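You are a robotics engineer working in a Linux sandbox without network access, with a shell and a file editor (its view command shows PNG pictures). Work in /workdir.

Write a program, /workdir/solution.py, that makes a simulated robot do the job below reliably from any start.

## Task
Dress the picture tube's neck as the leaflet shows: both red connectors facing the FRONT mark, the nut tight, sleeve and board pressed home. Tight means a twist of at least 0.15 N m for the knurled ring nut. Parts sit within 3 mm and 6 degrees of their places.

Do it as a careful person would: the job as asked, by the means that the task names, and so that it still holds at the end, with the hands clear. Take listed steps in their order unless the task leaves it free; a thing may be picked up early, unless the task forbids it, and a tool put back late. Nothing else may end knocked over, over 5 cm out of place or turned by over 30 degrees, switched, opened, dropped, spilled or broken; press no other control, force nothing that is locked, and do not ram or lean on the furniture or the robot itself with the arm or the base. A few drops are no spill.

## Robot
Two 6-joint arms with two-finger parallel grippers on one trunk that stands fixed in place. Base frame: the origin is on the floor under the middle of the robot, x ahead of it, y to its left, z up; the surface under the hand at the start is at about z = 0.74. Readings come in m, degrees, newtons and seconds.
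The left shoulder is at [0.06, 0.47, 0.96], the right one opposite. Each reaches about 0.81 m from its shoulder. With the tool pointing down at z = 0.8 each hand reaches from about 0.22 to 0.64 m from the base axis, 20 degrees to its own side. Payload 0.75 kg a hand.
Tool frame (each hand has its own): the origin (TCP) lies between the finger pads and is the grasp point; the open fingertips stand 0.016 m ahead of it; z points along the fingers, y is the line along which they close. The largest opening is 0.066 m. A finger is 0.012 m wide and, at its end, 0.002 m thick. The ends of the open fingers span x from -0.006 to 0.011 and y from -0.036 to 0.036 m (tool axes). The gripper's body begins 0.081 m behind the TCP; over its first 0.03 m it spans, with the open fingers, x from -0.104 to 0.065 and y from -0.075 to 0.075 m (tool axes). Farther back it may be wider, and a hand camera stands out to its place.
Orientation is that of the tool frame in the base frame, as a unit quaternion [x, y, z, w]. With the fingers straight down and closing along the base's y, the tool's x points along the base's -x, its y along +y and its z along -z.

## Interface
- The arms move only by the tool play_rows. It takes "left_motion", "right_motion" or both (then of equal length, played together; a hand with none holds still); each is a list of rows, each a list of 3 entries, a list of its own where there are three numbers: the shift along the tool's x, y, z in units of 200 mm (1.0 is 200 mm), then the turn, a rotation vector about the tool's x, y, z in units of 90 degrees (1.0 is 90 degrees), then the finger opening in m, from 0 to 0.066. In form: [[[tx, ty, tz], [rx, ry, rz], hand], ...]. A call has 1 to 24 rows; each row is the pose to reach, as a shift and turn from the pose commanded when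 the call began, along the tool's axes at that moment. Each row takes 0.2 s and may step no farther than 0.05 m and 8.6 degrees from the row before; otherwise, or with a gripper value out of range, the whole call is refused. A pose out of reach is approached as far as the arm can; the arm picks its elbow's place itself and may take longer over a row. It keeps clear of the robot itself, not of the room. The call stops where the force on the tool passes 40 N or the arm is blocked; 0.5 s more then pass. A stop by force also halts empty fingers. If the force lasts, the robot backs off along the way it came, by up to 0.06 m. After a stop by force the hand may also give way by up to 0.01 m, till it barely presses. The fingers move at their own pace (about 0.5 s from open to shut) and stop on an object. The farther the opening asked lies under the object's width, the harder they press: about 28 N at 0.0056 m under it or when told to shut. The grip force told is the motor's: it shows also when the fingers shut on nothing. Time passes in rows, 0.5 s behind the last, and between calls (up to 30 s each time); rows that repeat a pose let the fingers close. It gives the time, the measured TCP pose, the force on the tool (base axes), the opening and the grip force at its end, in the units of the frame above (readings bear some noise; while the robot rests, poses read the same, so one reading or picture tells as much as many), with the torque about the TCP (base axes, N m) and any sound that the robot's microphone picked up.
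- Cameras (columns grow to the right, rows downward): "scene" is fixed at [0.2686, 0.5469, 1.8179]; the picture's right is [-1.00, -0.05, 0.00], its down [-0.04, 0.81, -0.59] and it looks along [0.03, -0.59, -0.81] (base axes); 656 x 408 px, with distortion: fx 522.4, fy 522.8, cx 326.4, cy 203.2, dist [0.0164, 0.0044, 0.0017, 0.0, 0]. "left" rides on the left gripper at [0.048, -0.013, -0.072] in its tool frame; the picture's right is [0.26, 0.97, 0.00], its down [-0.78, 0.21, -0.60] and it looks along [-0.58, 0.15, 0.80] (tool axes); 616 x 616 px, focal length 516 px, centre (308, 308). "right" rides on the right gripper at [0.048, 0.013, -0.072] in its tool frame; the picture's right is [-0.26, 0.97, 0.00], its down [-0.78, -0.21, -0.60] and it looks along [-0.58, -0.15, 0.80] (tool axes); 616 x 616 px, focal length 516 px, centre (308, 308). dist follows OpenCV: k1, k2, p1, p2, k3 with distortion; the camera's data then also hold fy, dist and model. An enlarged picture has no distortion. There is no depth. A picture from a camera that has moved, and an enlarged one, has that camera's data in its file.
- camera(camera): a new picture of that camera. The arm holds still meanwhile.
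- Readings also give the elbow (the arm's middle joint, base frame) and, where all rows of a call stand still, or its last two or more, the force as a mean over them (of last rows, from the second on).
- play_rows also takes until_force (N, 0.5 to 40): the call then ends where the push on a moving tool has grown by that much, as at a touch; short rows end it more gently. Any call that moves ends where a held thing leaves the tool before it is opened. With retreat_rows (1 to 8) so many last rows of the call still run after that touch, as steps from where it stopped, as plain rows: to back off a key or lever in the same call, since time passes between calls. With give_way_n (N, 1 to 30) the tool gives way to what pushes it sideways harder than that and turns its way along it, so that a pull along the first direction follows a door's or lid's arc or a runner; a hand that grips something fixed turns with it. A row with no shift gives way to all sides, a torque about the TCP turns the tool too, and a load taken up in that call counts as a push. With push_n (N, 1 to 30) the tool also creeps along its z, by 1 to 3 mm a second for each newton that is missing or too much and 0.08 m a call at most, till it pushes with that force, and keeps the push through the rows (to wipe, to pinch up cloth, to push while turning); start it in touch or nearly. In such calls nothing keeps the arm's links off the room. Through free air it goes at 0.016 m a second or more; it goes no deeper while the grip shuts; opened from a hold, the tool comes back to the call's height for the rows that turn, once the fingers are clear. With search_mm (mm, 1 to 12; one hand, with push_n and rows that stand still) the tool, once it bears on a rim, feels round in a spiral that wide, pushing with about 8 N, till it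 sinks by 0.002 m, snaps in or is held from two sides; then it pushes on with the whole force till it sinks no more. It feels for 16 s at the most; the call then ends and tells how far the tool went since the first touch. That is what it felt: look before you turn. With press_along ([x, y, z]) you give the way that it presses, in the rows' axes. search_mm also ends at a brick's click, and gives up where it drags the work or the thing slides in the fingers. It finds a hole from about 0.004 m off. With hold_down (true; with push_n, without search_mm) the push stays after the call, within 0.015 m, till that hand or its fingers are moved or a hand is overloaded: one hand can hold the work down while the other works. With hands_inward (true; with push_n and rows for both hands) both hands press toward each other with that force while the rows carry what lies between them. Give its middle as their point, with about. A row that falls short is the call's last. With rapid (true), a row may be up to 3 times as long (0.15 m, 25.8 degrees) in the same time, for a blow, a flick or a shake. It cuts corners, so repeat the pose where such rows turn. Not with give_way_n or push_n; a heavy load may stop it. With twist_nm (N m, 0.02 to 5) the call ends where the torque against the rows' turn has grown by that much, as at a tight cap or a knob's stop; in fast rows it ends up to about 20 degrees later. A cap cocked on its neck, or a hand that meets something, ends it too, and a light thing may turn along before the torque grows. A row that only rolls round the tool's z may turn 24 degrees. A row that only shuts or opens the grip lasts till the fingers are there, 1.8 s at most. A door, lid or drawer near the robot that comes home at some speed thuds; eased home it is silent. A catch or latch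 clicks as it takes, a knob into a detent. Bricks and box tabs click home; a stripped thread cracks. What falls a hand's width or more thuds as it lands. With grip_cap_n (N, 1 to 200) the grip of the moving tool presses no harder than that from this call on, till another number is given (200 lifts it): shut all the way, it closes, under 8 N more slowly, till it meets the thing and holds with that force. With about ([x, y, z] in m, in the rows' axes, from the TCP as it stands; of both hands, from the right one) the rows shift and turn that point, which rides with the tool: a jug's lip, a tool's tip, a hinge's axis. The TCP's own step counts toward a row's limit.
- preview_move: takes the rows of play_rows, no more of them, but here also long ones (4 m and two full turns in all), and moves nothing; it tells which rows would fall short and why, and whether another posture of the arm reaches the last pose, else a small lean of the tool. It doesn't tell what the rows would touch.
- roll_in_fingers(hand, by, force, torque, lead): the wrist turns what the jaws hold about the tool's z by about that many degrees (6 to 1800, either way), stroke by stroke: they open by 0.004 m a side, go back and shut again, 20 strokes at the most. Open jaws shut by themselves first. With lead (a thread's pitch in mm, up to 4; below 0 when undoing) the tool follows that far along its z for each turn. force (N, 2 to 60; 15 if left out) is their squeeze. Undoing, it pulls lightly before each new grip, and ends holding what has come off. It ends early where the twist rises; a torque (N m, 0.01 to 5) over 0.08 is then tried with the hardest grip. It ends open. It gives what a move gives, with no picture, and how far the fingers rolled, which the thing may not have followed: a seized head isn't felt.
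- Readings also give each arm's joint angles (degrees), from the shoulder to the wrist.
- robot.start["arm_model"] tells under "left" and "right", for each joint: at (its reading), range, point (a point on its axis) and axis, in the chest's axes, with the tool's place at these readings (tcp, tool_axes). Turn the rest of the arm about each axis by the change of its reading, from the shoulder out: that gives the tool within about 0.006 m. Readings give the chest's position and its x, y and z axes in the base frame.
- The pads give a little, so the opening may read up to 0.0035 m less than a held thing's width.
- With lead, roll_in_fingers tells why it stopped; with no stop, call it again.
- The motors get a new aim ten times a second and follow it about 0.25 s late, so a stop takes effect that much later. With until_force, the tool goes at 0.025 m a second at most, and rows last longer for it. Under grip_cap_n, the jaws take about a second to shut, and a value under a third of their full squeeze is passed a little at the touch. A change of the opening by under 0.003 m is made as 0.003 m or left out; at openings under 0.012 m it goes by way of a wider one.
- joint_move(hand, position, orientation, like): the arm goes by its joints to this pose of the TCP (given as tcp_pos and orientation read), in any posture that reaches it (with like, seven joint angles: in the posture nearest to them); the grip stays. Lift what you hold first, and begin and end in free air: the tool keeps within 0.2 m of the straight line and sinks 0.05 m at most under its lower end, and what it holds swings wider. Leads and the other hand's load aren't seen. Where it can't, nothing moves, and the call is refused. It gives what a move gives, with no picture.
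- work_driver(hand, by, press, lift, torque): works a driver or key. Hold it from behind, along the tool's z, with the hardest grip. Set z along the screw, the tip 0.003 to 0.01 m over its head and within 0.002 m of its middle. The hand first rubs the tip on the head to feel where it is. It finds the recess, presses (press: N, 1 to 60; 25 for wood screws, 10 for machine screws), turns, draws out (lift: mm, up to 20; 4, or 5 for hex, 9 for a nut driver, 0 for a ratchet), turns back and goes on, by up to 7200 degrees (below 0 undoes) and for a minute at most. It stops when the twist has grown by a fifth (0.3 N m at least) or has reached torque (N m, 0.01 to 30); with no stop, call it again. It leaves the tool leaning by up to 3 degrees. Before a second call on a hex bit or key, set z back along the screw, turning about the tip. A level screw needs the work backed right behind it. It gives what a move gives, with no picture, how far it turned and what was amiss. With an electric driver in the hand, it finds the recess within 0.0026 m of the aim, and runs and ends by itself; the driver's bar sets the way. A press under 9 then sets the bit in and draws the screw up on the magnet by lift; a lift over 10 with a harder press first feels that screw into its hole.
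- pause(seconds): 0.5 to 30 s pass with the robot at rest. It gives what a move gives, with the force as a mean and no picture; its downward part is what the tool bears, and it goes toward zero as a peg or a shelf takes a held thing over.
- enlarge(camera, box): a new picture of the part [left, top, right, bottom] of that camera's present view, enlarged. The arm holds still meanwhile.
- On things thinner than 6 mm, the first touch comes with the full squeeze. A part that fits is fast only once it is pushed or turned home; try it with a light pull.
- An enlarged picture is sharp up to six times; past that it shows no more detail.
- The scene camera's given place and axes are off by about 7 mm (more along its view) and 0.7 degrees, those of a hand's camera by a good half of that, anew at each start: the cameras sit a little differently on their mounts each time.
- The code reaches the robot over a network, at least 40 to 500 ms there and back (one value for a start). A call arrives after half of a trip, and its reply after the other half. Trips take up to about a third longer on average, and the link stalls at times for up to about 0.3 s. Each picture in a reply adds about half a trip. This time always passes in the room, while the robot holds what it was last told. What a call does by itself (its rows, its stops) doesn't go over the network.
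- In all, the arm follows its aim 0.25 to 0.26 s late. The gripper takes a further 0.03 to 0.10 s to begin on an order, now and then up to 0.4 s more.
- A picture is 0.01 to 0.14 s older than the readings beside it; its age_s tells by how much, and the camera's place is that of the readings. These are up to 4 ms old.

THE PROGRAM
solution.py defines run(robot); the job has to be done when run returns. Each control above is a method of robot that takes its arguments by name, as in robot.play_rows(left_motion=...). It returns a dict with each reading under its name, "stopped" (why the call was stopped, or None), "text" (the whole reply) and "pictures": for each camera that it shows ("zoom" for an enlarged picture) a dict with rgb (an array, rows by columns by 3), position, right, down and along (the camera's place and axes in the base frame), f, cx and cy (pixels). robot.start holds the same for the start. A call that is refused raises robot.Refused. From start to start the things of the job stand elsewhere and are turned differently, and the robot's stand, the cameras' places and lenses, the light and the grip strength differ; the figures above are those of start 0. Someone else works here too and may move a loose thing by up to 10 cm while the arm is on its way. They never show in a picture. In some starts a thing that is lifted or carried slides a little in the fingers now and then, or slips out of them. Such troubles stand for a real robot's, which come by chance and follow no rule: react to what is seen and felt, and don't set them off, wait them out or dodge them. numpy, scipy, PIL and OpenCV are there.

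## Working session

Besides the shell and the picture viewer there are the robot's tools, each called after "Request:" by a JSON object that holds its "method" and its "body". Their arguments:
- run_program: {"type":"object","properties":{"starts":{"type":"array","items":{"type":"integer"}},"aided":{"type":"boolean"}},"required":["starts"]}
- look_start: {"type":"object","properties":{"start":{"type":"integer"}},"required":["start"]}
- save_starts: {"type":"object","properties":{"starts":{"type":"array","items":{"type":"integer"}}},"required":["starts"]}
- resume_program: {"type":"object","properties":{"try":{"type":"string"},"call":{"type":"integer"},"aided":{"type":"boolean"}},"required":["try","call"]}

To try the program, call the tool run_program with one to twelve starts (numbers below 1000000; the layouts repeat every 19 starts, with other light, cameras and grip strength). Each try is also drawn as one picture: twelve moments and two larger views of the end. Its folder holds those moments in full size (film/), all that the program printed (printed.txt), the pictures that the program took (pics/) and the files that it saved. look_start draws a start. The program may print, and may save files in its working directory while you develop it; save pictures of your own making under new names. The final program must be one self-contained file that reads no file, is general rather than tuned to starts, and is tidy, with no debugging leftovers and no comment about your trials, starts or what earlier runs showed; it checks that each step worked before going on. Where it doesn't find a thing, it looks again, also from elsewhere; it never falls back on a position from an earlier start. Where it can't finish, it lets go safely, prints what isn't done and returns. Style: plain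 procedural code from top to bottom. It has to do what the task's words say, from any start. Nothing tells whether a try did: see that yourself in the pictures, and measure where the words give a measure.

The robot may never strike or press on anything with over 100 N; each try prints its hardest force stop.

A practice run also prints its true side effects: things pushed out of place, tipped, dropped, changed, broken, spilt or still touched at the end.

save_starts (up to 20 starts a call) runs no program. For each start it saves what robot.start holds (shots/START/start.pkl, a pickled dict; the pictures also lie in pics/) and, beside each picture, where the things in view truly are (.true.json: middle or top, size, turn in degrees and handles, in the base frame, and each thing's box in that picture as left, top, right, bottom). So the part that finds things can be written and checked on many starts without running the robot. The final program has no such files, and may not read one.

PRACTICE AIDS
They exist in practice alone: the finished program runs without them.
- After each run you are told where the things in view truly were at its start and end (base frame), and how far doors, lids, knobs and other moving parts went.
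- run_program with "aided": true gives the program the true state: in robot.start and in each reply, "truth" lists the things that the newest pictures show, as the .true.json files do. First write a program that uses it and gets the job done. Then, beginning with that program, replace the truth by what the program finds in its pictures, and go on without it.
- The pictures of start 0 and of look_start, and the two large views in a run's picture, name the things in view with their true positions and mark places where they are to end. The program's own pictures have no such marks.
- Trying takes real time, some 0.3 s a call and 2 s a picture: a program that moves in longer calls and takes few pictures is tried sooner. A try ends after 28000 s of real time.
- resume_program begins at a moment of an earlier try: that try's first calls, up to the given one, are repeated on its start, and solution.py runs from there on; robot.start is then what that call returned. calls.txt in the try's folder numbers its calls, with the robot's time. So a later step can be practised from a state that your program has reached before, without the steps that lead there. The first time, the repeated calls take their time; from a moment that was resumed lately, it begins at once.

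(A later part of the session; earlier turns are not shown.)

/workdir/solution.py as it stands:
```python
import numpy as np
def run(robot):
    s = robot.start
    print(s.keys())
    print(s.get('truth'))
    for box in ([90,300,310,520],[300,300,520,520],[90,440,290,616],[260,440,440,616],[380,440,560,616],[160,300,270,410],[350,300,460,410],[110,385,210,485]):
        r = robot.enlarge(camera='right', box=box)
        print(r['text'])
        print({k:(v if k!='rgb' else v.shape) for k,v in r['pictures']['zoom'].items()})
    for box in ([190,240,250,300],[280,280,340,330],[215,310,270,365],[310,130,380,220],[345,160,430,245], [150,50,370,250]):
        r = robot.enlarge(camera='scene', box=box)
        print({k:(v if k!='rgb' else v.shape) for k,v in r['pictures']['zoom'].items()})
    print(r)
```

View /workdir/pics/z0.png

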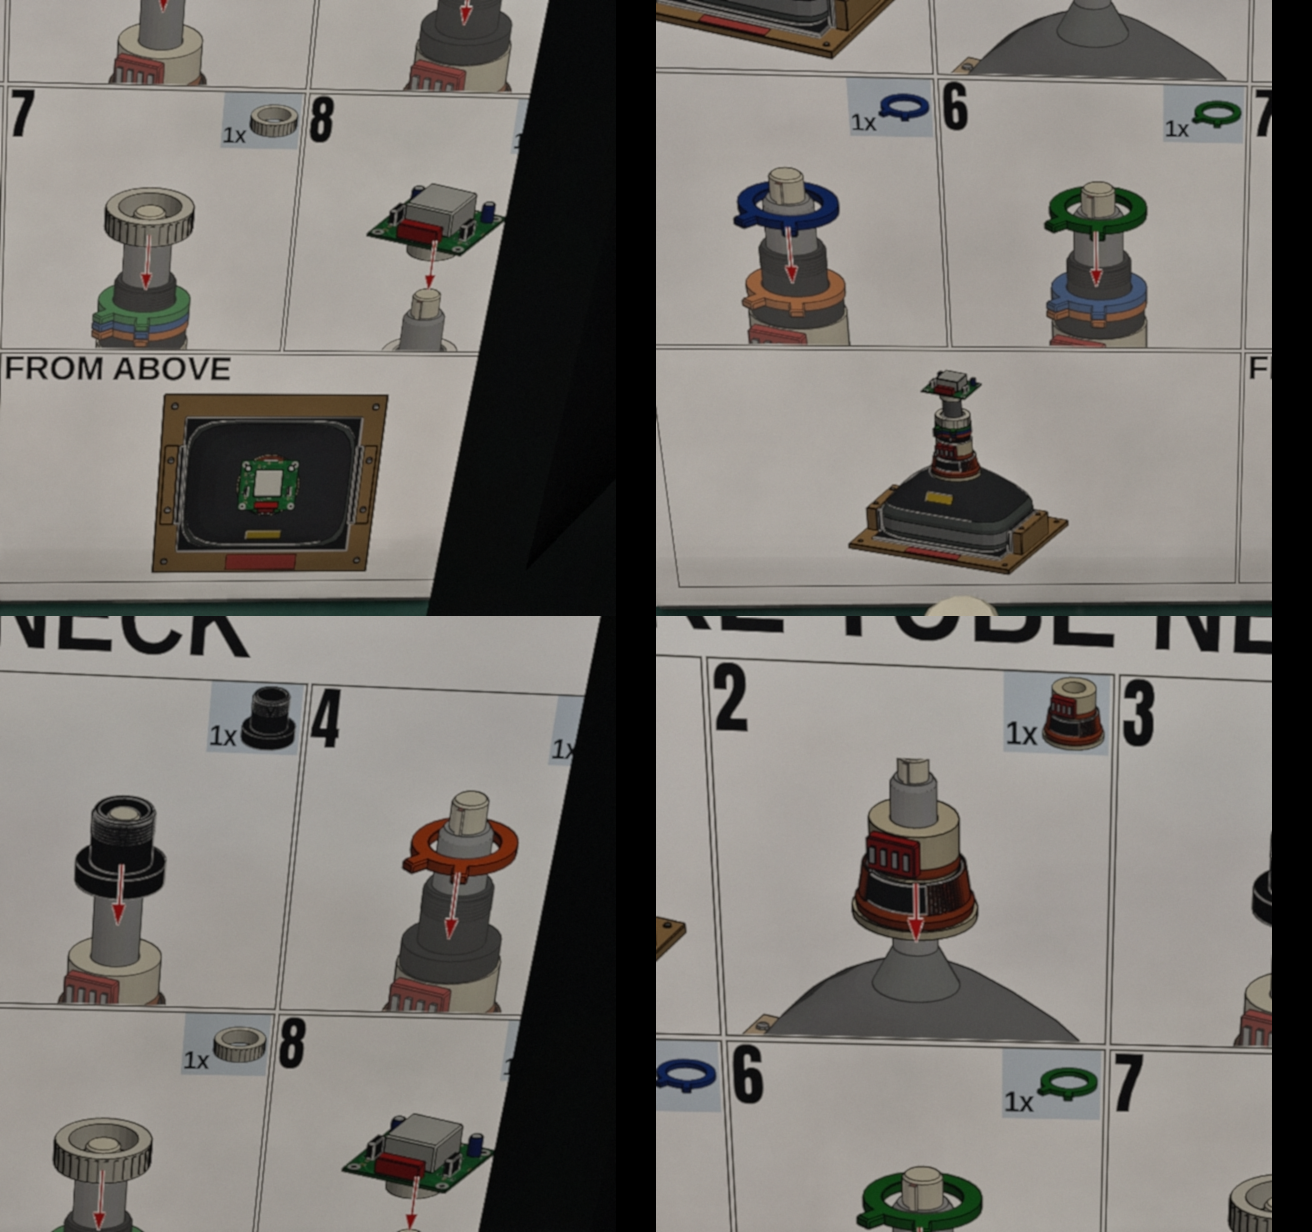

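View /workdir/pics/z4.png

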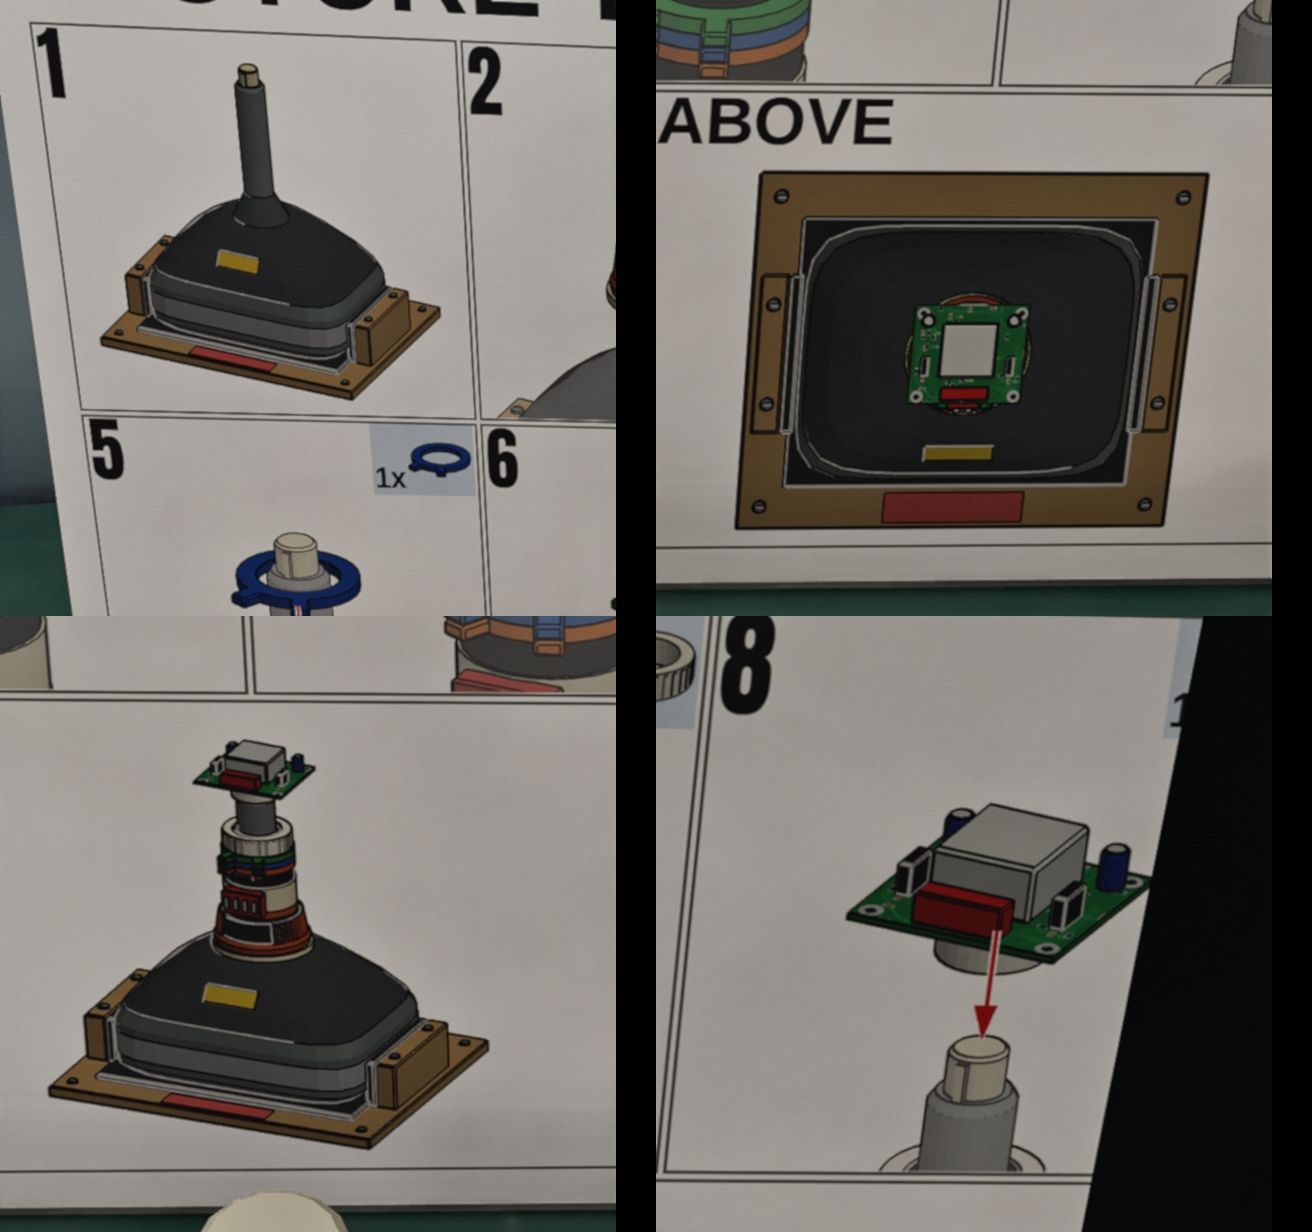

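View /workdir/pics/z8.png

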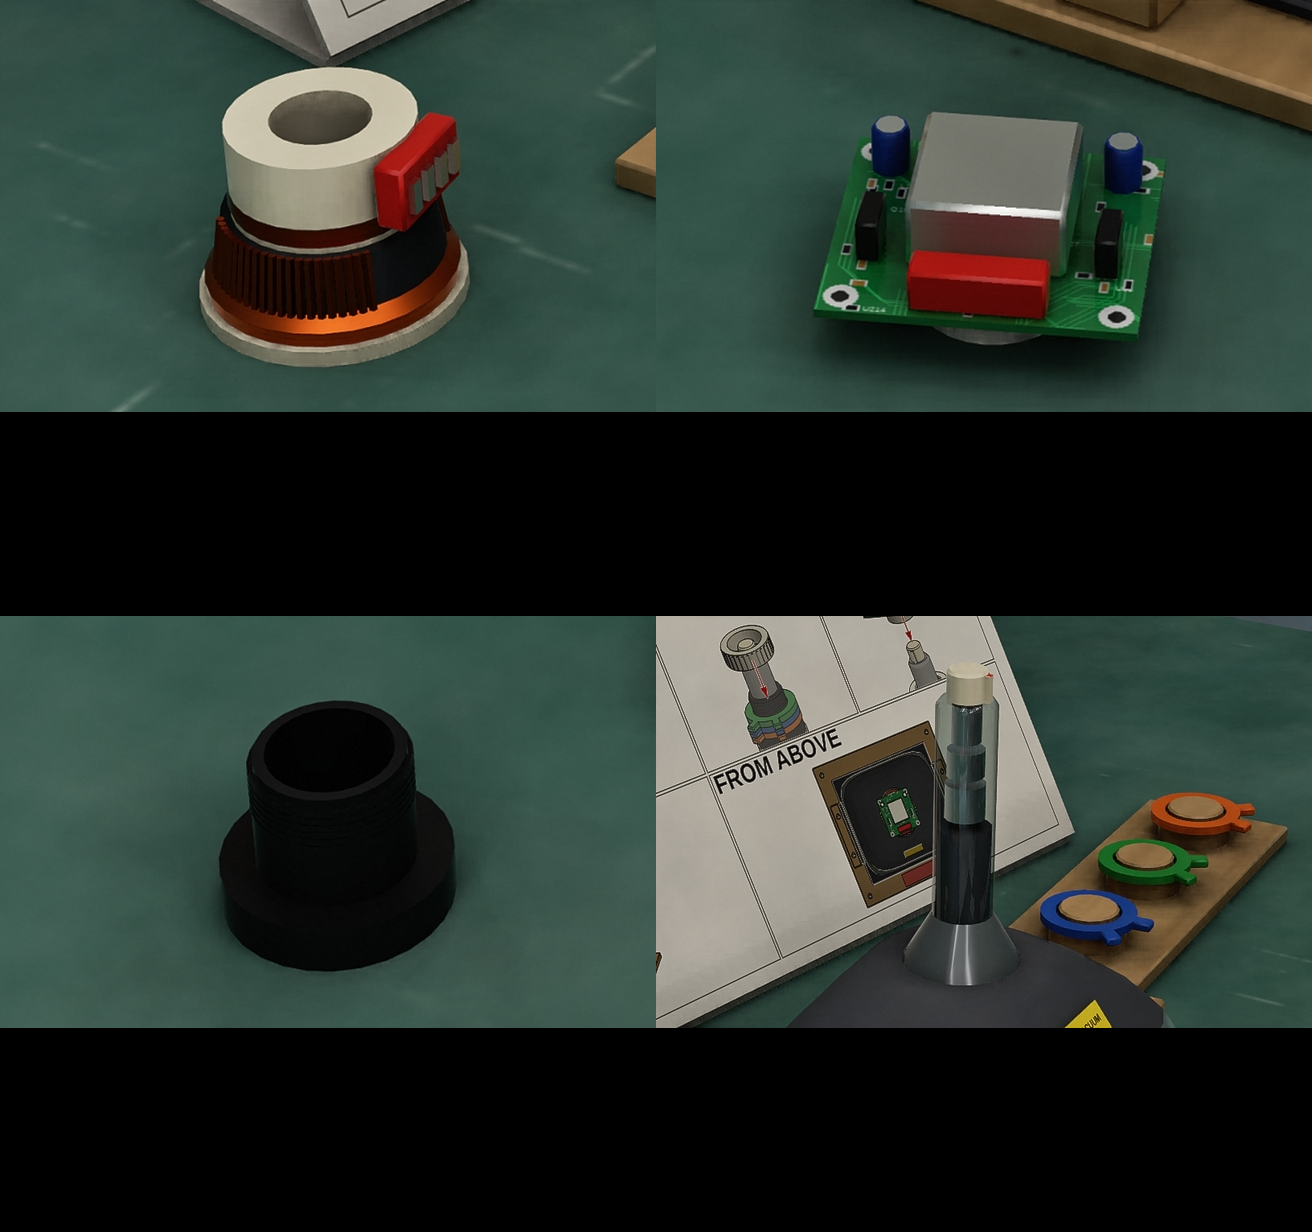

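```bash
mkdir -p /workdir/dev && cd /workdir && cat > dev/common.py <<'EOF'
import json, pickle, numpy as np, cv2
from PIL import Image
def load_pic(base):
    d=json.load(open(base+'.json'))
    for k in ('position','right','down','along'): d[k]=np.array(d[k],float)
    d['rgb']=np.array(Image.open(base+'.png').convert('RGB'))
    return d
def camR(p):
    R=np.stack([p['right'],p['down'],p['along']],1); u,_,v=np.linalg.svd(R); return u@v
def K(p): return np.array([[p['f'],0,p['cx']],[0,p.get('fy',p['f']),p['cy']],[0,0,1.]])
def ray(p,uv):
    uv=np.array(uv,float).reshape(-1,1,2)
    n=cv2.undistortPoints(uv,K(p),np.array(p.get('dist',[0]*5),float)).reshape(-1,2)
    d=np.c_[n,np.ones(len(n))]@camR(p).T
    return d
def onplane(p,uv,z):
    d=ray(p,uv); t=(z-p['position'][2])/d[:,2]
    return p['position']+d*t[:,None]
def proj(p,X):
    X=np.array(X,float).reshape(-1,3); c=(X-p['position'])@camR(p)
    return cv2.projectPoints(c,np.zeros(3),np.zeros(3),K(p),np.array(p.get('dist',[0]*5),float))[0].reshape(-1,2)
def sheet(ims,fn,cols=2,scale=1.0):
    ims=[Image.fromarray(i) if isinstance(i,np.ndarray) else (Image.open(i) if isinstance(i,str) else i) for i in ims]
    if scale!=1: ims=[i.resize((int(i.width*scale),int(i.height*scale)),Image.LANCZOS) for i in ims]
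    w=max(i.width for i in ims); h=max(i.height for i in ims)
    W=Image.new('RGB',(w*cols,h*((len(ims)+cols-1)//cols)))
    for j,im in enumerate(ims): W.paste(im,((j%cols)*w,(j//cols)*h))
    W.save(fn)
def start(i): return pickle.load(open(f'/workdir/shots/{i}/start.pkl','rb'))
EOF
cat > dev/t1.py <<'EOF'
from common import *
ims=[]
for i in range(19):
    p=start(i)['pictures']['scene']
    # top view on z=0.75
    xs=np.arange(0.15,0.75,0.002); ys=np.arange(0.45,-0.65,-0.002)
    Y,X=np.meshgrid(ys,xs[::-1])
    uv=proj(p,np.c_[X.ravel(),Y.ravel(),np.full(X.size,0.75)]).reshape(*X.shape,2).astype(np.float32)
    im=cv2.remap(p['rgb'],uv[...,0],uv[...,1],cv2.INTER_LINEAR)
    for s in (1,-1):
        for r in (0.57,0.606,0.68):
            cv2.circle(im,(int((0.45-s*0.47)/0.002),int((0.75-0.06)/0.002)),int(r/0.002),(255,255,0) if s>0 else (0,255,255),1)
    cv2.putText(im,str(i),(5,20),0,0.7,(255,0,255),2)
    ims.append(im)
sheet(ims[:10],'../pics/top0.png',3,0.9); sheet(ims[10:],'../pics/top1.png',3,0.9)
EOF
cd dev && python3 t1.py
```

```text
(no output)
```

View /workdir/pics/top0.png

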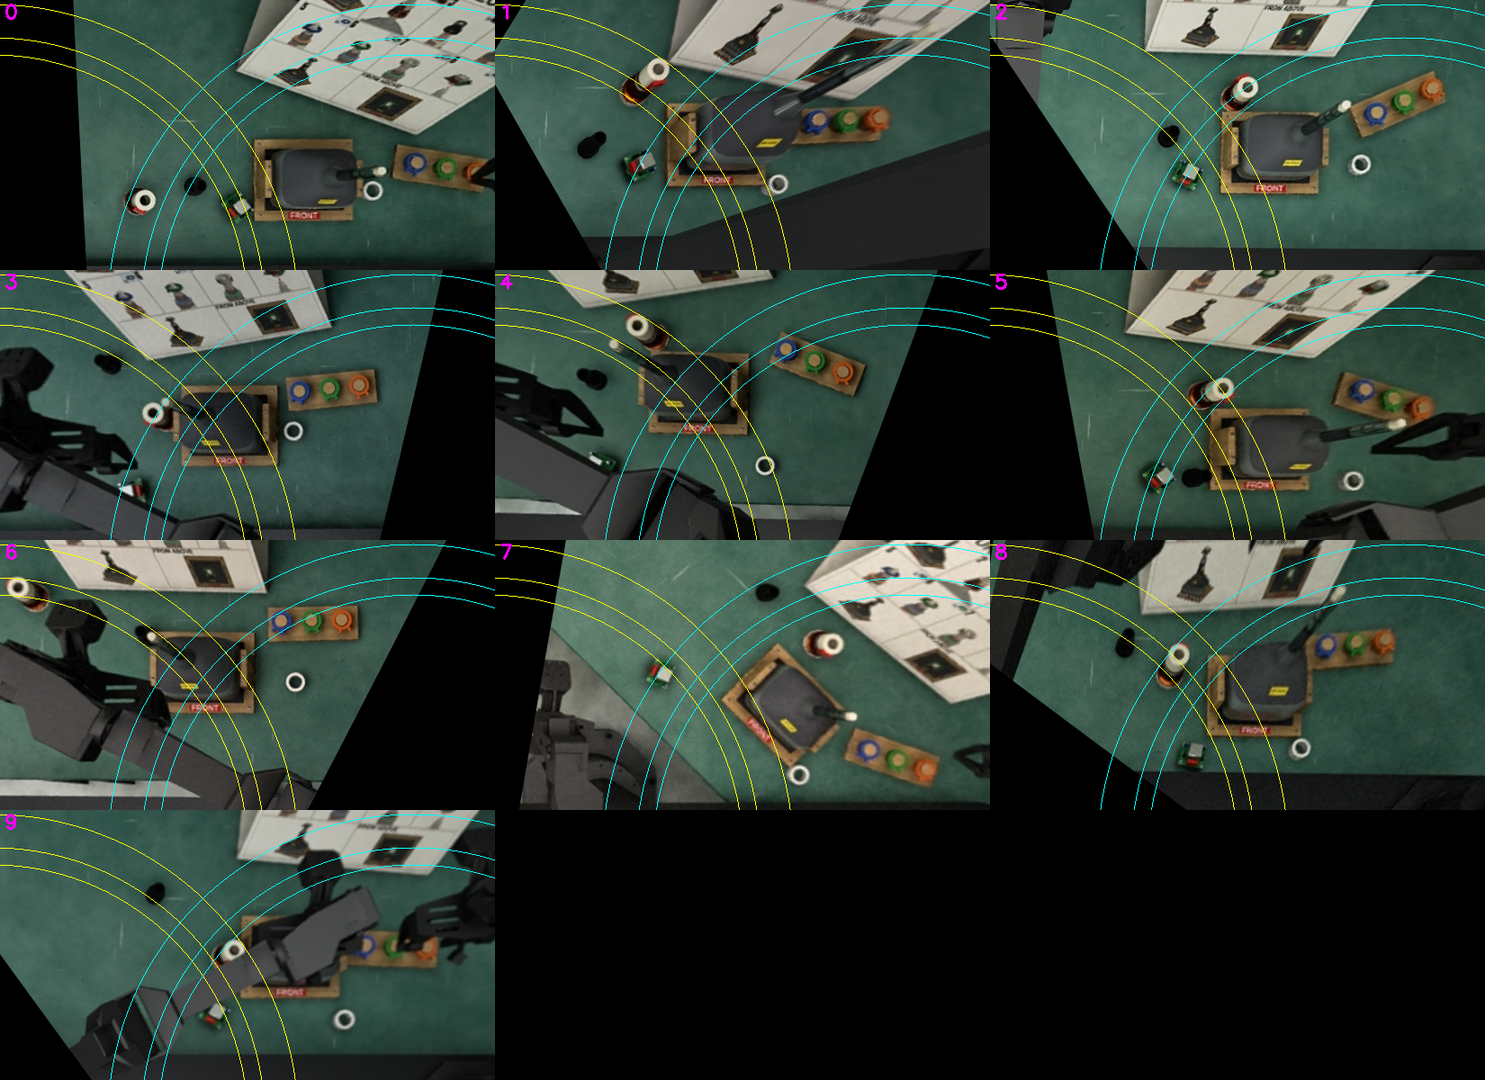

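View /workdir/pics/top1.png

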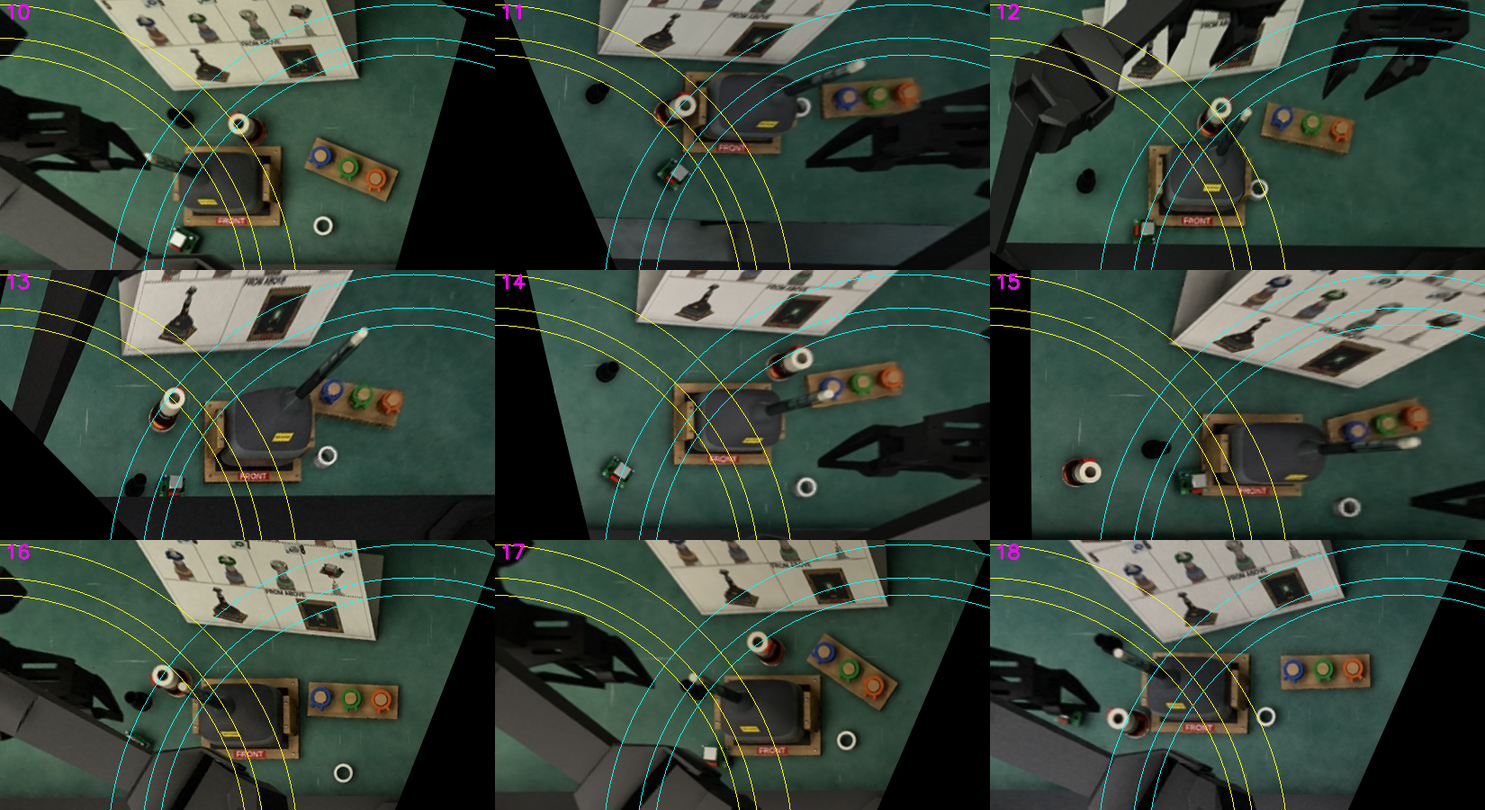

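```bash
cd /workdir && cat > dev/explib.py <<'EOF'
import numpy as np, pickle
from scipy.spatial.transform import Rotation as Rot
DOWN=np.diag([-1.,1,-1])
LOG=[]
S={}
def note(r,tag=''):
    for k,v in r.items():
        if k not in('pictures',): S[k]=v
    LOG.append((tag,{k:v for k,v in r.items() if k!='pictures'},{c:{a:b for a,b in p.items() if a!='rgb'} for c,p in r.get('pictures',{}).items()}))
    return r
def pose(h): return np.array(S[h+'_tcp_pos']),Rot.from_quat(S[h+'_orientation']).as_matrix()
def ori(yaw,tilt=0):
    return Rot.from_euler('z',yaw,degrees=True).as_matrix()@Rot.from_euler('y',-tilt,degrees=True).as_matrix()@DOWN
OPEN={'left':0.066,'right':0.066}
def move(robot,h,p,R=None,step=0.04,hold=0,tag='move',**kw):
    p0,R0=pose(h)
    if R is None: R=R0
    d=R0.T@(np.array(p)-p0); w=Rot.from_matrix(R0.T@R).as_rotvec(degrees=True)
    n=int(max(1,np.ceil(np.linalg.norm(d)/step),np.ceil(np.linalg.norm(w)/8)))
    rows=[[list(d*k/n/0.2),list(w*k/n/90),OPEN[h]] for k in list(range(1,n+1))+[n]*hold]
    return note(robot.play_rows(**{h+'_motion':rows},**kw),tag)
def rel(robot,h,d,w=(0,0,0),n=1,hold=0,tag='rel',**kw):
    p0,R0=pose(h)
    d=R0.T@np.array(d,float); w=R0.T@np.array(w,float)
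    rows=[[list(d*k/n/0.2),list(w*k/n/90),OPEN[h]] for k in list(range(1,n+1))+[n]*hold]
    return note(robot.play_rows(**{h+'_motion':rows},**kw),tag)
def save(): pickle.dump(LOG,open('log.pkl','wb'))
EOF
cat > dev/e1.py <<'EOF'
def run(robot):
    note(robot.start,'start')
    h='right'
    T=np.array([0.41,-0.17])
    r=move(robot,h,[0.30,-0.2,1.08],ori(0))
    print(r['text'], r['pictures'].keys())
    poses=[([0.30,-0.17,1.08],0,0),([0.30,-0.17,1.02],0,0),([0.33,-0.17,1.0],0,-10),([0.33,-0.25,1.02],40,0),([0.33,-0.09,1.02],-40,0),
      ([0.41,-0.27,1.02],85,0),([0.41,-0.10,1.02],-80,0),([0.41,-0.17,1.02],40,0),([0.41,-0.17,1.02],40,15),([0.41,-0.17,1.02],40,30),([0.41,-0.17,1.02],0,0),
      ([0.36,-0.17,1.02],0,0),([0.41,-0.17,1.05],0,0),([0.30,-0.17,1.08],0,0),([0.30,-0.30,0.95],40,0),([0.28,-0.30,0.87],40,0),([0.30,-0.30,1.02],40,0),([0.30,-0.17,1.08],0,0)]
    for p,y,t in poses:
        r=move(robot,h,p,ori(y,t))
        q,R=pose(h)
        print(p,y,t,np.round((q-p)*1000,1),np.round(Rot.from_matrix(R@ori(y,t).T).as_rotvec(degrees=True),2),r['right_ft_force'],r['stopped'],r['time'])
        note(robot.camera(camera=h),'pic')
    for d in ([0.001,0,0],)*5+([-0.001,0,0],)*8+([0,0.001,0],)*5+([0,-0.001,0],)*8+([0,0,0.001],)*5+([0,0,-0.001],)*8:
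        q0,R0=pose(h)
        r=rel(robot,h,d)
        q,R=pose(h)
        print(d,np.round((q-q0)*1000,1),np.round(Rot.from_matrix(R@R0.T).as_rotvec(degrees=True),2),r['right_joint angles'],r['right_ft_force'],r['time'])
    save()
EOF
cat dev/explib.py dev/e1.py > solution.py
```

```text
(no output)
```

Request:
{"method": "run_program", "body": {"starts": [2], "aided": true}}

```text
start 2: the program ran to its end; ended at 77 s after 76 calls; force stops 0; side effects: none; picture: runs/004_start2/film.png
truly, at the start (base frame, m): deflection yoke middle [0.529, -0.083, 0.763], turned 114.0 degrees; purity ring middle [0.542, -0.504, 0.76], turned -51.0 degrees; four-pole ring middle [0.487, -0.381, 0.76], turned -86.0 degrees; six-pole ring middle [0.514, -0.443, 0.76], turned -61.0 degrees; magnet sleeve middle [0.441, 0.066, 0.756], turned -76.0 degrees; knurled ring nut middle [0.383, -0.359, 0.745], turned -124.0 degrees; neck board middle [0.355, 0.025, 0.754], turned -116.0 degrees
truly, at the end (base frame, m): deflection yoke middle [0.529, -0.083, 0.763], turned 114.0 degrees; purity ring middle [0.542, -0.504, 0.76], turned -51.0 degrees; four-pole ring middle [0.487, -0.381, 0.76], turned -86.0 degrees; six-pole ring middle [0.514, -0.443, 0.76], turned -61.0 degrees; magnet sleeve middle [0.441, 0.066, 0.756], turned -76.0 degrees; knurled ring nut middle [0.383, -0.359, 0.745], turned -124.0 degrees; neck board middle [0.355, 0.025, 0.754], turned -116.0 degrees
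  -0.11  0.11] [52.2, 5.2, 0.0, 79.0, -0.4, 95.9, 52.0] [-0.6, -1.9, -1.2] 56.9
[0, 0.001, 0] [0.4 0.8 0.5] [0.11 0.   0.  ] [52.2, 5.2, 0.0, 78.9, -0.5, 95.9, 52.0] [-2.3, -3.4, -2.8] 57.8
[0, -0.001, 0] [0.  0.1 0.1] [0. 0. 0.] [52.2, 5.2, 0.0, 78.9, -0.5, 95.9, 52.0] [-2.3, -3.4, -2.8] 58.7
[0, -0.001, 0] [0.  0.1 0.1] [0. 0. 0.] [52.2, 5.2, 0.0, 78.9, -0.5, 95.9, 52.0] [-1.3, -1.9, -1.3] 59.6
[0, -0.001, 0] [0.1 0.  0. ] [0. 0. 0.] [52.2, 5.2, 0.0, 78.9, -0.5, 95.9, 52.0] [1.7, 2.0, 0.8] 60.5
[0, -0.001, 0] [-0.2 -0.3 -0.5] [-0.11 -0.   -0.  ] [52.2, 5.2, 0.0, 79.0, -0.5, 95.9, 52.0] [2.4, 3.6, 2.2] 61.4
[0, -0.001, 0] [ 0.  -0.1 -0.1] [ 0.   -0.   -0.11] [52.2, 5.1, 0.0, 79.0, -0.5, 95.9, 52.0] [3.2, 3.0, 2.1] 62.3
[0, -0.001, 0] [ 0.6 -1.3 -0.2] [ 0.   -0.   -0.11] [52.0, 5.1, 0.0, 79.1, -0.5, 95.9, 51.9] [2.3, 3.5, 2.1] 63.2
[0, -0.001, 0] [ 0.5 -1.2 -1.3] [-0.11  0.23 -0.  ] [51.8, 5.1, 0.0, 79.4, -0.5, 95.8, 51.8] [3.0, 3.8, 1.3] 64.1
[0, -0.001, 0] [-0.2 -0.2 -0.3] [-0.11  0.   -0.  ] [51.8, 5.1, 0.0, 79.4, -0.5, 95.8, 51.8] [3.3, 4.2, 2.5] 65.0
[0, 0, 0.001] [ 0.  -0.1  0.1] [0. 0. 0.] [51.8, 5.1, 0.0, 79.5, -0.5, 95.8, 51.8] [3.0, 3.9, 0.9] 65.9
[0, 0, 0.001] [ 0.5 -0.8  0.1] [0. 0. 0.] [51.7, 5.0, 0.0, 79.5, -0.5, 95.8, 51.7] [2.6, 3.7, 0.5] 66.9
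[0, 0, 0.001] [-0.5 -1.   0.3] [-0.11  0.11 -0.  ] [51.7, 5.0, 0.0, 79.5, -0.5, 96.1, 51.7] [1.2, 1.3, -0.6] 67.8
[0, 0, 0.001] [-0.1 -0.1  0.2] [-0.11  0.   -0.  ] [51.7, 5.0, 0.0, 79.5, -0.5, 96.1, 51.7] [0.9, 1.3, -1.6] 68.7
[0, 0, 0.001] [-0.6 -0.3  0.4] [ 0.    0.11 -0.  ] [51.7, 5.0, 0.0, 79.4, -0.5, 96.4, 51.7] [-0.4, -0.2, -2.4] 69.6
[0, 0, -0.001] [0.1 0.  0.3] [0. 0. 0.] [51.7, 5.0, 0.0, 79.3, -0.5, 96.4, 51.7] [0.9, -0.2, -3.1] 70.5
[0, 0, -0.001] [0.  0.1 0.2] [0. 0. 0.] [51.7, 4.9, 0.0, 79.3, -0.5, 96.4, 51.7] [0.9, 0.7, -1.4] 71.4
[0, 0, -0.001] [0.4 0.  0.2] [ 0.11 -0.11  0.  ] [51.7, 4.9, 0.0, 79.3, -0.5, 96.3, 51.6] [3.0, 3.9, 1.8] 72.3
[0, 0, -0.001] [ 0.4  0.6 -0.3] [ 0.23 -0.11  0.  ] [51.7, 4.9, 0.0, 79.4, -0.5, 96.0, 51.6] [3.1, 3.8, 2.0] 73.2
[0, 0, -0.001] [0.  0.1 0. ] [-0.   -0.11  0.  ] [51.7, 4.9, 0.0, 79.4, -0.5, 96.0, 51.6] [3.8, 4.6, 1.5] 74.1
[0, 0, -0.001] [ 0.1 -0.3 -2.1] [-0.11  0.11 -0.  ] [51.7, 4.9, 0.0, 79.9, -0.5, 95.7, 51.6] [4.1, 4.2, 2.6] 75.0
[0, 0, -0.001] [ 0.2  0.3 -0.1] [ 0.11 -0.11  0.  ] [51.7, 4.8, 0.0, 79.9, -0.5, 95.5, 51.6] [3.1, 4.0, 2.3] 75.9
[0, 0, -0.001] [ 0.1  0.1 -1.8] [0. 0. 0.] [51.6, 4.8, 0.0, 80.2, -0.5, 95.2, 51.6] [2.6, 2.9, 2.4] 76.8
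```

```bash
cd /workdir; d=$(ls -d runs/* | tail -1); cat $d/printed.txt; ls $d $d/pics
```

```text
time: 1.2
left_tcp_pos: [0.3969, 0.4699, 1.1307]
left_orientation: [-0.002, 1.0, -0.001, -0.007]
left_ft_force: [-0.3, 0.0, 0.6]
left_torque: [-0.05, 0.12, -0.02]
left_opening: 0.066
left_gripper_force: 0.0
left_joint angles: [0.0, -2.2, 0.0, 79.1, 0.1, 104.0, 0.1]
left_elbow: [0.1079, 0.4701, 1.2618]
right_tcp_pos: [0.2996, -0.2005, 1.0837]
right_orientation: [-0.003, 1.0, 0.002, 0.003]
right_ft_force: [0.6, 0.0, 2.3]
right_torque: [-0.05, 0.08, 0.01]
right_opening: 0.066
right_gripper_force: 0.0
right_joint angles: [48.4, 0.2, 0.0, 85.3, -0.1, 94.2, 48.1]
right_elbow: [0.0999, -0.4249, 1.2601]
right joints allow a turn about the tool's z of: [120.0, -220.0]
chest position: [-0.0, -0.0, 0.9601]
chest axes: [[1.0, 0.0, 0.0], [0.0, 1.0, 0.0], [0.0, 0.0, 1.0]] dict_keys([])
[0.3, -0.17, 1.08] 0 0 [ 0.9 -1.2 -3.7] [-0.57  0.23 -0.11] [-2.0, -3.1, -2.7] None 2.1
[0.3, -0.17, 1.02] 0 0 [1.6 1.5 3.8] [ 0.11 -0.23 -0.23] [1.1, 0.6, 1.6] None 3.5
[0.33, -0.17, 1.0] 0 -10 [-1.4 -1.2 -3.2] [-0.15 -0.24 -0.45] [-3.6, -2.9, -1.9] None 5.0
[0.33, -0.25, 1.02] 40 0 [ 1.4  4.1 -5. ] [-0.11  1.3   0.13] [3.8, 3.4, 0.3] None 7.2
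[0.33, -0.09, 1.02] -40 0 [-1.7 -4.2  4.4] [ 0.3  -0.84  0.38] [-4.0, -4.6, -3.1] None 10.4
[0.41, -0.27, 1.02] 85 0 [ 0.8  3.  -6.2] [-0.27  1.15 -0.43] [5.6, 2.4, 0.6] None 14.7
[0.41, -0.1, 1.02] -80 0 [-3.4 -1.9  7.3] [ 0.17 -1.04  0.71] [-5.7, -5.3, -3.0] None 19.9
[0.41, -0.17, 1.02] 40 0 [ 2.7  2.4 -9.4] [-0.75  1.07 -0.59] [6.0, 5.2, 1.7] None 23.9
[0.41, -0.17, 1.02] 40 15 [-0.1 -1.   2.7] [ 0.2  -0.1   0.03] [5.8, 3.5, 1.0] None 25.5
[0.41, -0.17, 1.02] 40 30 [-0.4  0.1  0.1] [ 0.05  0.05 -0.03] [4.1, 3.9, 0.9] None 26.9
[0.41, -0.17, 1.02] 0 0 [-2.9 -1.7  6.2] [ 0.57 -1.26  0.34] [-4.0, -2.9, -2.5] None 29.3
[0.36, -0.17, 1.02] 0 0 [ 3.2  2.8 -6.1] [-0.57  0.69  0.11] [4.9, 4.8, 0.2] None 30.7
[0.41, -0.17, 1.05] 0 0 [-2.4 -3.9  6. ] [ 0.46 -0.46 -0.57] [-3.4, -3.9, -2.4] None 32.1
[0.3, -0.17, 1.08] 0 0 [ 3.6  3.4 -3.6] [-0.11  0.23  0.69] [4.2, 4.7, 1.8] None 33.7
[0.3, -0.3, 0.95] 40 0 [-3.1 -1.2  2.6] [ 0.    0.   -0.48] [2.6, 2.3, 0.0] None 35.7
[0.28, -0.3, 0.87] 40 0 [ 2.2 -0.3  5.3] [ 0.81 -0.56  0.13] [0.2, 0.9, 1.9] None 37.3
[0.3, -0.3, 1.02] 40 0 [ -3.    1.2 -10.9] [-0.72  0.96  0.13] [1.1, 0.4, -1.2] None 39.1
[0.3, -0.17, 1.08] 0 0 [-0.1 -2.3  5.7] [ 0.34 -0.92 -0.11] [-1.1, -3.3, -2.0] None 41.3
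[0.001, 0, 0] [0.7 0.9 0.5] [-0.34  0.34 -0.  ] [51.3, 4.7, 0.0, 79.2, -0.4, 95.7, 51.3] [-2.4, -3.2, -2.5] 42.5
[0.001, 0, 0] [0.1 0.1 0.1] [ 0.11 -0.    0.  ] [51.3, 4.7, 0.0, 79.2, -0.4, 95.7, 51.3] [-4.2, -2.6, -2.9] 43.4
[0.001, 0, 0] [0.8 0.7 0.3] [0. 0. 0.] [51.3, 4.9, 0.0, 78.9, -0.4, 95.8, 51.3] [-3.0, -3.1, -2.4] 44.3
[0.001, 0, 0] [ 1.2  0.2 -0.2] [0. 0. 0.] [51.2, 5.1, 0.0, 78.7, -0.4, 95.8, 51.2] [-3.4, -3.1, -3.0] 45.2
[0.001, 0, 0] [ 1.5 -0.5 -0.2] [-0.11  0.   -0.  ] [51.0, 5.2, 0.0, 78.5, -0.4, 95.9, 51.0] [-3.3, -5.0, -2.6] 46.1
[-0.001, 0, 0] [0.  0.  0.1] [ 0.11 -0.    0.  ] [51.0, 5.2, 0.0, 78.5, -0.4, 95.9, 51.0] [-2.0, -1.9, -1.3] 47.0
[-0.001, 0, 0] [-0.1  0.2  0.1] [0. 0. 0.] [51.0, 5.2, 0.0, 78.5, -0.4, 95.9, 51.0] [-0.2, -1.2, -0.8] 47.9
[-0.001, 0, 0] [-0.1  0.   0. ] [0. 0. 0.] [51.1, 5.2, 0.0, 78.5, -0.4, 95.9, 51.0] [-0.1, -1.9, -0.4] 48.8
[-0.001, 0, 0] [-1.   0.7  0. ] [-0.11  0.   -0.  ] [51.2, 5.2, 0.0, 78.5, -0.4, 95.9, 51.1] [1.6, 2.1, 0.2] 49.7
[-0.001, 0, 0] [-0.7  0.7 -0.1] [-0.   -0.    0.11] [51.3, 5.2, 0.0, 78.6, -0.4, 95.9, 51.3] [2.1, 2.3, 1.6] 50.6
[-0.001, 0, 0] [-0.9  0.  -0.8] [-0.11  0.11 -0.  ] [51.5, 5.2, 0.0, 78.7, -0.4, 95.9, 51.4] [1.1, 2.4, 2.4] 51.5
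[-0.001, 0, 0] [-1.   0.3 -0.6] [-0.11 -0.   -0.  ] [51.6, 5.2, 0.0, 78.8, -0.4, 95.9, 51.5] [2.0, 2.5, 2.5] 52.4
[-0.001, 0, 0] [-0.7 -0.4 -0.9] [-0.11  0.11 -0.  ] [51.6, 5.2, 0.0, 79.0, -0.4, 95.9, 51.6] [3.2, 4.5, 2.3] 53.3
[0, 0.001, 0] [-1.1  0.9 -0.1] [0. 0. 0.] [51.9, 5.2, 0.0, 79.0, -0.4, 95.9, 51.8] [1.4, 2.4, 0.7] 54.2
[0, 0.001, 0] [-0.3  0.2  0. ] [0. 0. 0.] [51.9, 5.2, 0.0, 79.1, -0.4, 95.9, 51.8] [1.3, 0.7, 0.1] 55.1
[0, 0.001, 0] [-0.4  0.2  0.1] [0. 0. 0.] [52.0, 5.2, 0.0, 79.1, -0.4, 95.9, 51.9] [0.9, 0.9, -0.2] 56.0
[0, 0.001, 0] [-0.8  0.6  0.1] [-0.   -0.11  0.11] [52.2, 5.2, 0.0, 79.0, -0.4, 95.9, 52.0] [-0.6, -1.9, -1.2] 56.9
[0, 0.001, 0] [0.4 0.8 0.5] [0.11 0.   0.  ] [52.2, 5.2, 0.0, 78.9, -0.5, 95.9, 52.0] [-2.3, -3.4, -2.8] 57.8
[0, -0.001, 0] [0.  0.1 0.1] [0. 0. 0.] [52.2, 5.2, 0.0, 78.9, -0.5, 95.9, 52.0] [-2.3, -3.4, -2.8] 58.7
[0, -0.001, 0] [0.  0.1 0.1] [0. 0. 0.] [52.2, 5.2, 0.0, 78.9, -0.5, 95.9, 52.0] [-1.3, -1.9, -1.3] 59.6
[0, -0.001, 0] [0.1 0.  0. ] [0. 0. 0.] [52.2, 5.2, 0.0, 78.9, -0.5, 95.9, 52.0] [1.7, 2.0, 0.8] 60.5
[0, -0.001, 0] [-0.2 -0.3 -0.5] [-0.11 -0.   -0.  ] [52.2, 5.2, 0.0, 79.0, -0.5, 95.9, 52.0] [2.4, 3.6, 2.2] 61.4
[0, -0.001, 0] [ 0.  -0.1 -0.1] [ 0.   -0.   -0.11] [52.2, 5.1, 0.0, 79.0, -0.5, 95.9, 52.0] [3.2, 3.0, 2.1] 62.3
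[0, -0.001, 0] [ 0.6 -1.3 -0.2] [ 0.   -0.   -0.11] [52.0, 5.1, 0.0, 79.1, -0.5, 95.9, 51.9] [2.3, 3.5, 2.1] 63.2
[0, -0.001, 0] [ 0.5 -1.2 -1.3] [-0.11  0.23 -0.  ] [51.8, 5.1, 0.0, 79.4, -0.5, 95.8, 51.8] [3.0, 3.8, 1.3] 64.1
[0, -0.001, 0] [-0.2 -0.2 -0.3] [-0.11  0.   -0.  ] [51.8, 5.1, 0.0, 79.4, -0.5, 95.8, 51.8] [3.3, 4.2, 2.5] 65.0
[0, 0, 0.001] [ 0.  -0.1  0.1] [0. 0. 0.] [51.8, 5.1, 0.0, 79.5, -0.5, 95.8, 51.8] [3.0, 3.9, 0.9] 65.9
[0, 0, 0.001] [ 0.5 -0.8  0.1] [0. 0. 0.] [51.7, 5.0, 0.0, 79.5, -0.5, 95.8, 51.7] [2.6, 3.7, 0.5] 66.9
[0, 0, 0.001] [-0.5 -1.   0.3] [-0.11  0.11 -0.  ] [51.7, 5.0, 0.0, 79.5, -0.5, 96.1, 51.7] [1.2, 1.3, -0.6] 67.8
[0, 0, 0.001] [-0.1 -0.1  0.2] [-0.11  0.   -0.  ] [51.7, 5.0, 0.0, 79.5, -0.5, 96.1, 51.7] [0.9, 1.3, -1.6] 68.7
[0, 0, 0.001] [-0.6 -0.3  0.4] [ 0.    0.11 -0.  ] [51.7, 5.0, 0.0, 79.4, -0.5, 96.4, 51.7] [-0.4, -0.2, -2.4] 69.6
[0, 0, -0.001] [0.1 0.  0.3] [0. 0. 0.] [51.7, 5.0, 0.0, 79.3, -0.5, 96.4, 51.7] [0.9, -0.2, -3.1] 70.5
[0, 0, -0.001] [0.  0.1 0.2] [0. 0. 0.] [51.7, 4.9, 0.0, 79.3, -0.5, 96.4, 51.7] [0.9, 0.7, -1.4] 71.4
[0, 0, -0.001] [0.4 0.  0.2] [ 0.11 -0.11  0.  ] [51.7, 4.9, 0.0, 79.3, -0.5, 96.3, 51.6] [3.0, 3.9, 1.8] 72.3
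[0, 0, -0.001] [ 0.4  0.6 -0.3] [ 0.23 -0.11  0.  ] [51.7, 4.9, 0.0, 79.4, -0.5, 96.0, 51.6] [3.1, 3.8, 2.0] 73.2
[0, 0, -0.001] [0.  0.1 0. ] [-0.   -0.11  0.  ] [51.7, 4.9, 0.0, 79.4, -0.5, 96.0, 51.6] [3.8, 4.6, 1.5] 74.1
[0, 0, -0.001] [ 0.1 -0.3 -2.1] [-0.11  0.11 -0.  ] [51.7, 4.9, 0.0, 79.9, -0.5, 95.7, 51.6] [4.1, 4.2, 2.6] 75.0
[0, 0, -0.001] [ 0.2  0.3 -0.1] [ 0.11 -0.11  0.  ] [51.7, 4.8, 0.0, 79.9, -0.5, 95.5, 51.6] [3.1, 4.0, 2.3] 75.9
[0, 0, -0.001] [ 0.1  0.1 -1.8] [0. 0. 0.] [51.6, 4.8, 0.0, 80.2, -0.5, 95.2, 51.6] [2.6, 2.9, 2.4] 76.8
runs/004_start2:
calls.txt
film
film.png
log.pkl
pics
printed.txt
solution.py

runs/004_start2/pics:
000_left.json
000_left.png
000_right.json
000_right.png
000_scene.json
000_scene.png
003_right.json
003_right.png
005_right.json
005_right.png
007_right.json
007_right.png
010_right.json
010_right.png
013_right.json
013_right.png
015_right.json
015_right.png
018_right.json
018_right.png
020_right.json
020_right.png
023_right.json
023_right.png
025_right.json
025_right.png
027_right.json
027_right.png
030_right.json
030_right.png
032_right.json
032_right.png
034_right.json
034_right.png
036_right.json
036_right.png
039_right.json
039_right.png
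041_right.json
041_right.png
044_right.json
044_right.png
```

```bash
cd /workdir/dev && python3 -c "
from common import *
import glob
fs=sorted(glob.glob('../runs/004_start2/pics/0*_right.png'))[1:]
sheet(fs[:12],'../pics/a.png',4,0.6)
"
```

```text
(no output)
```

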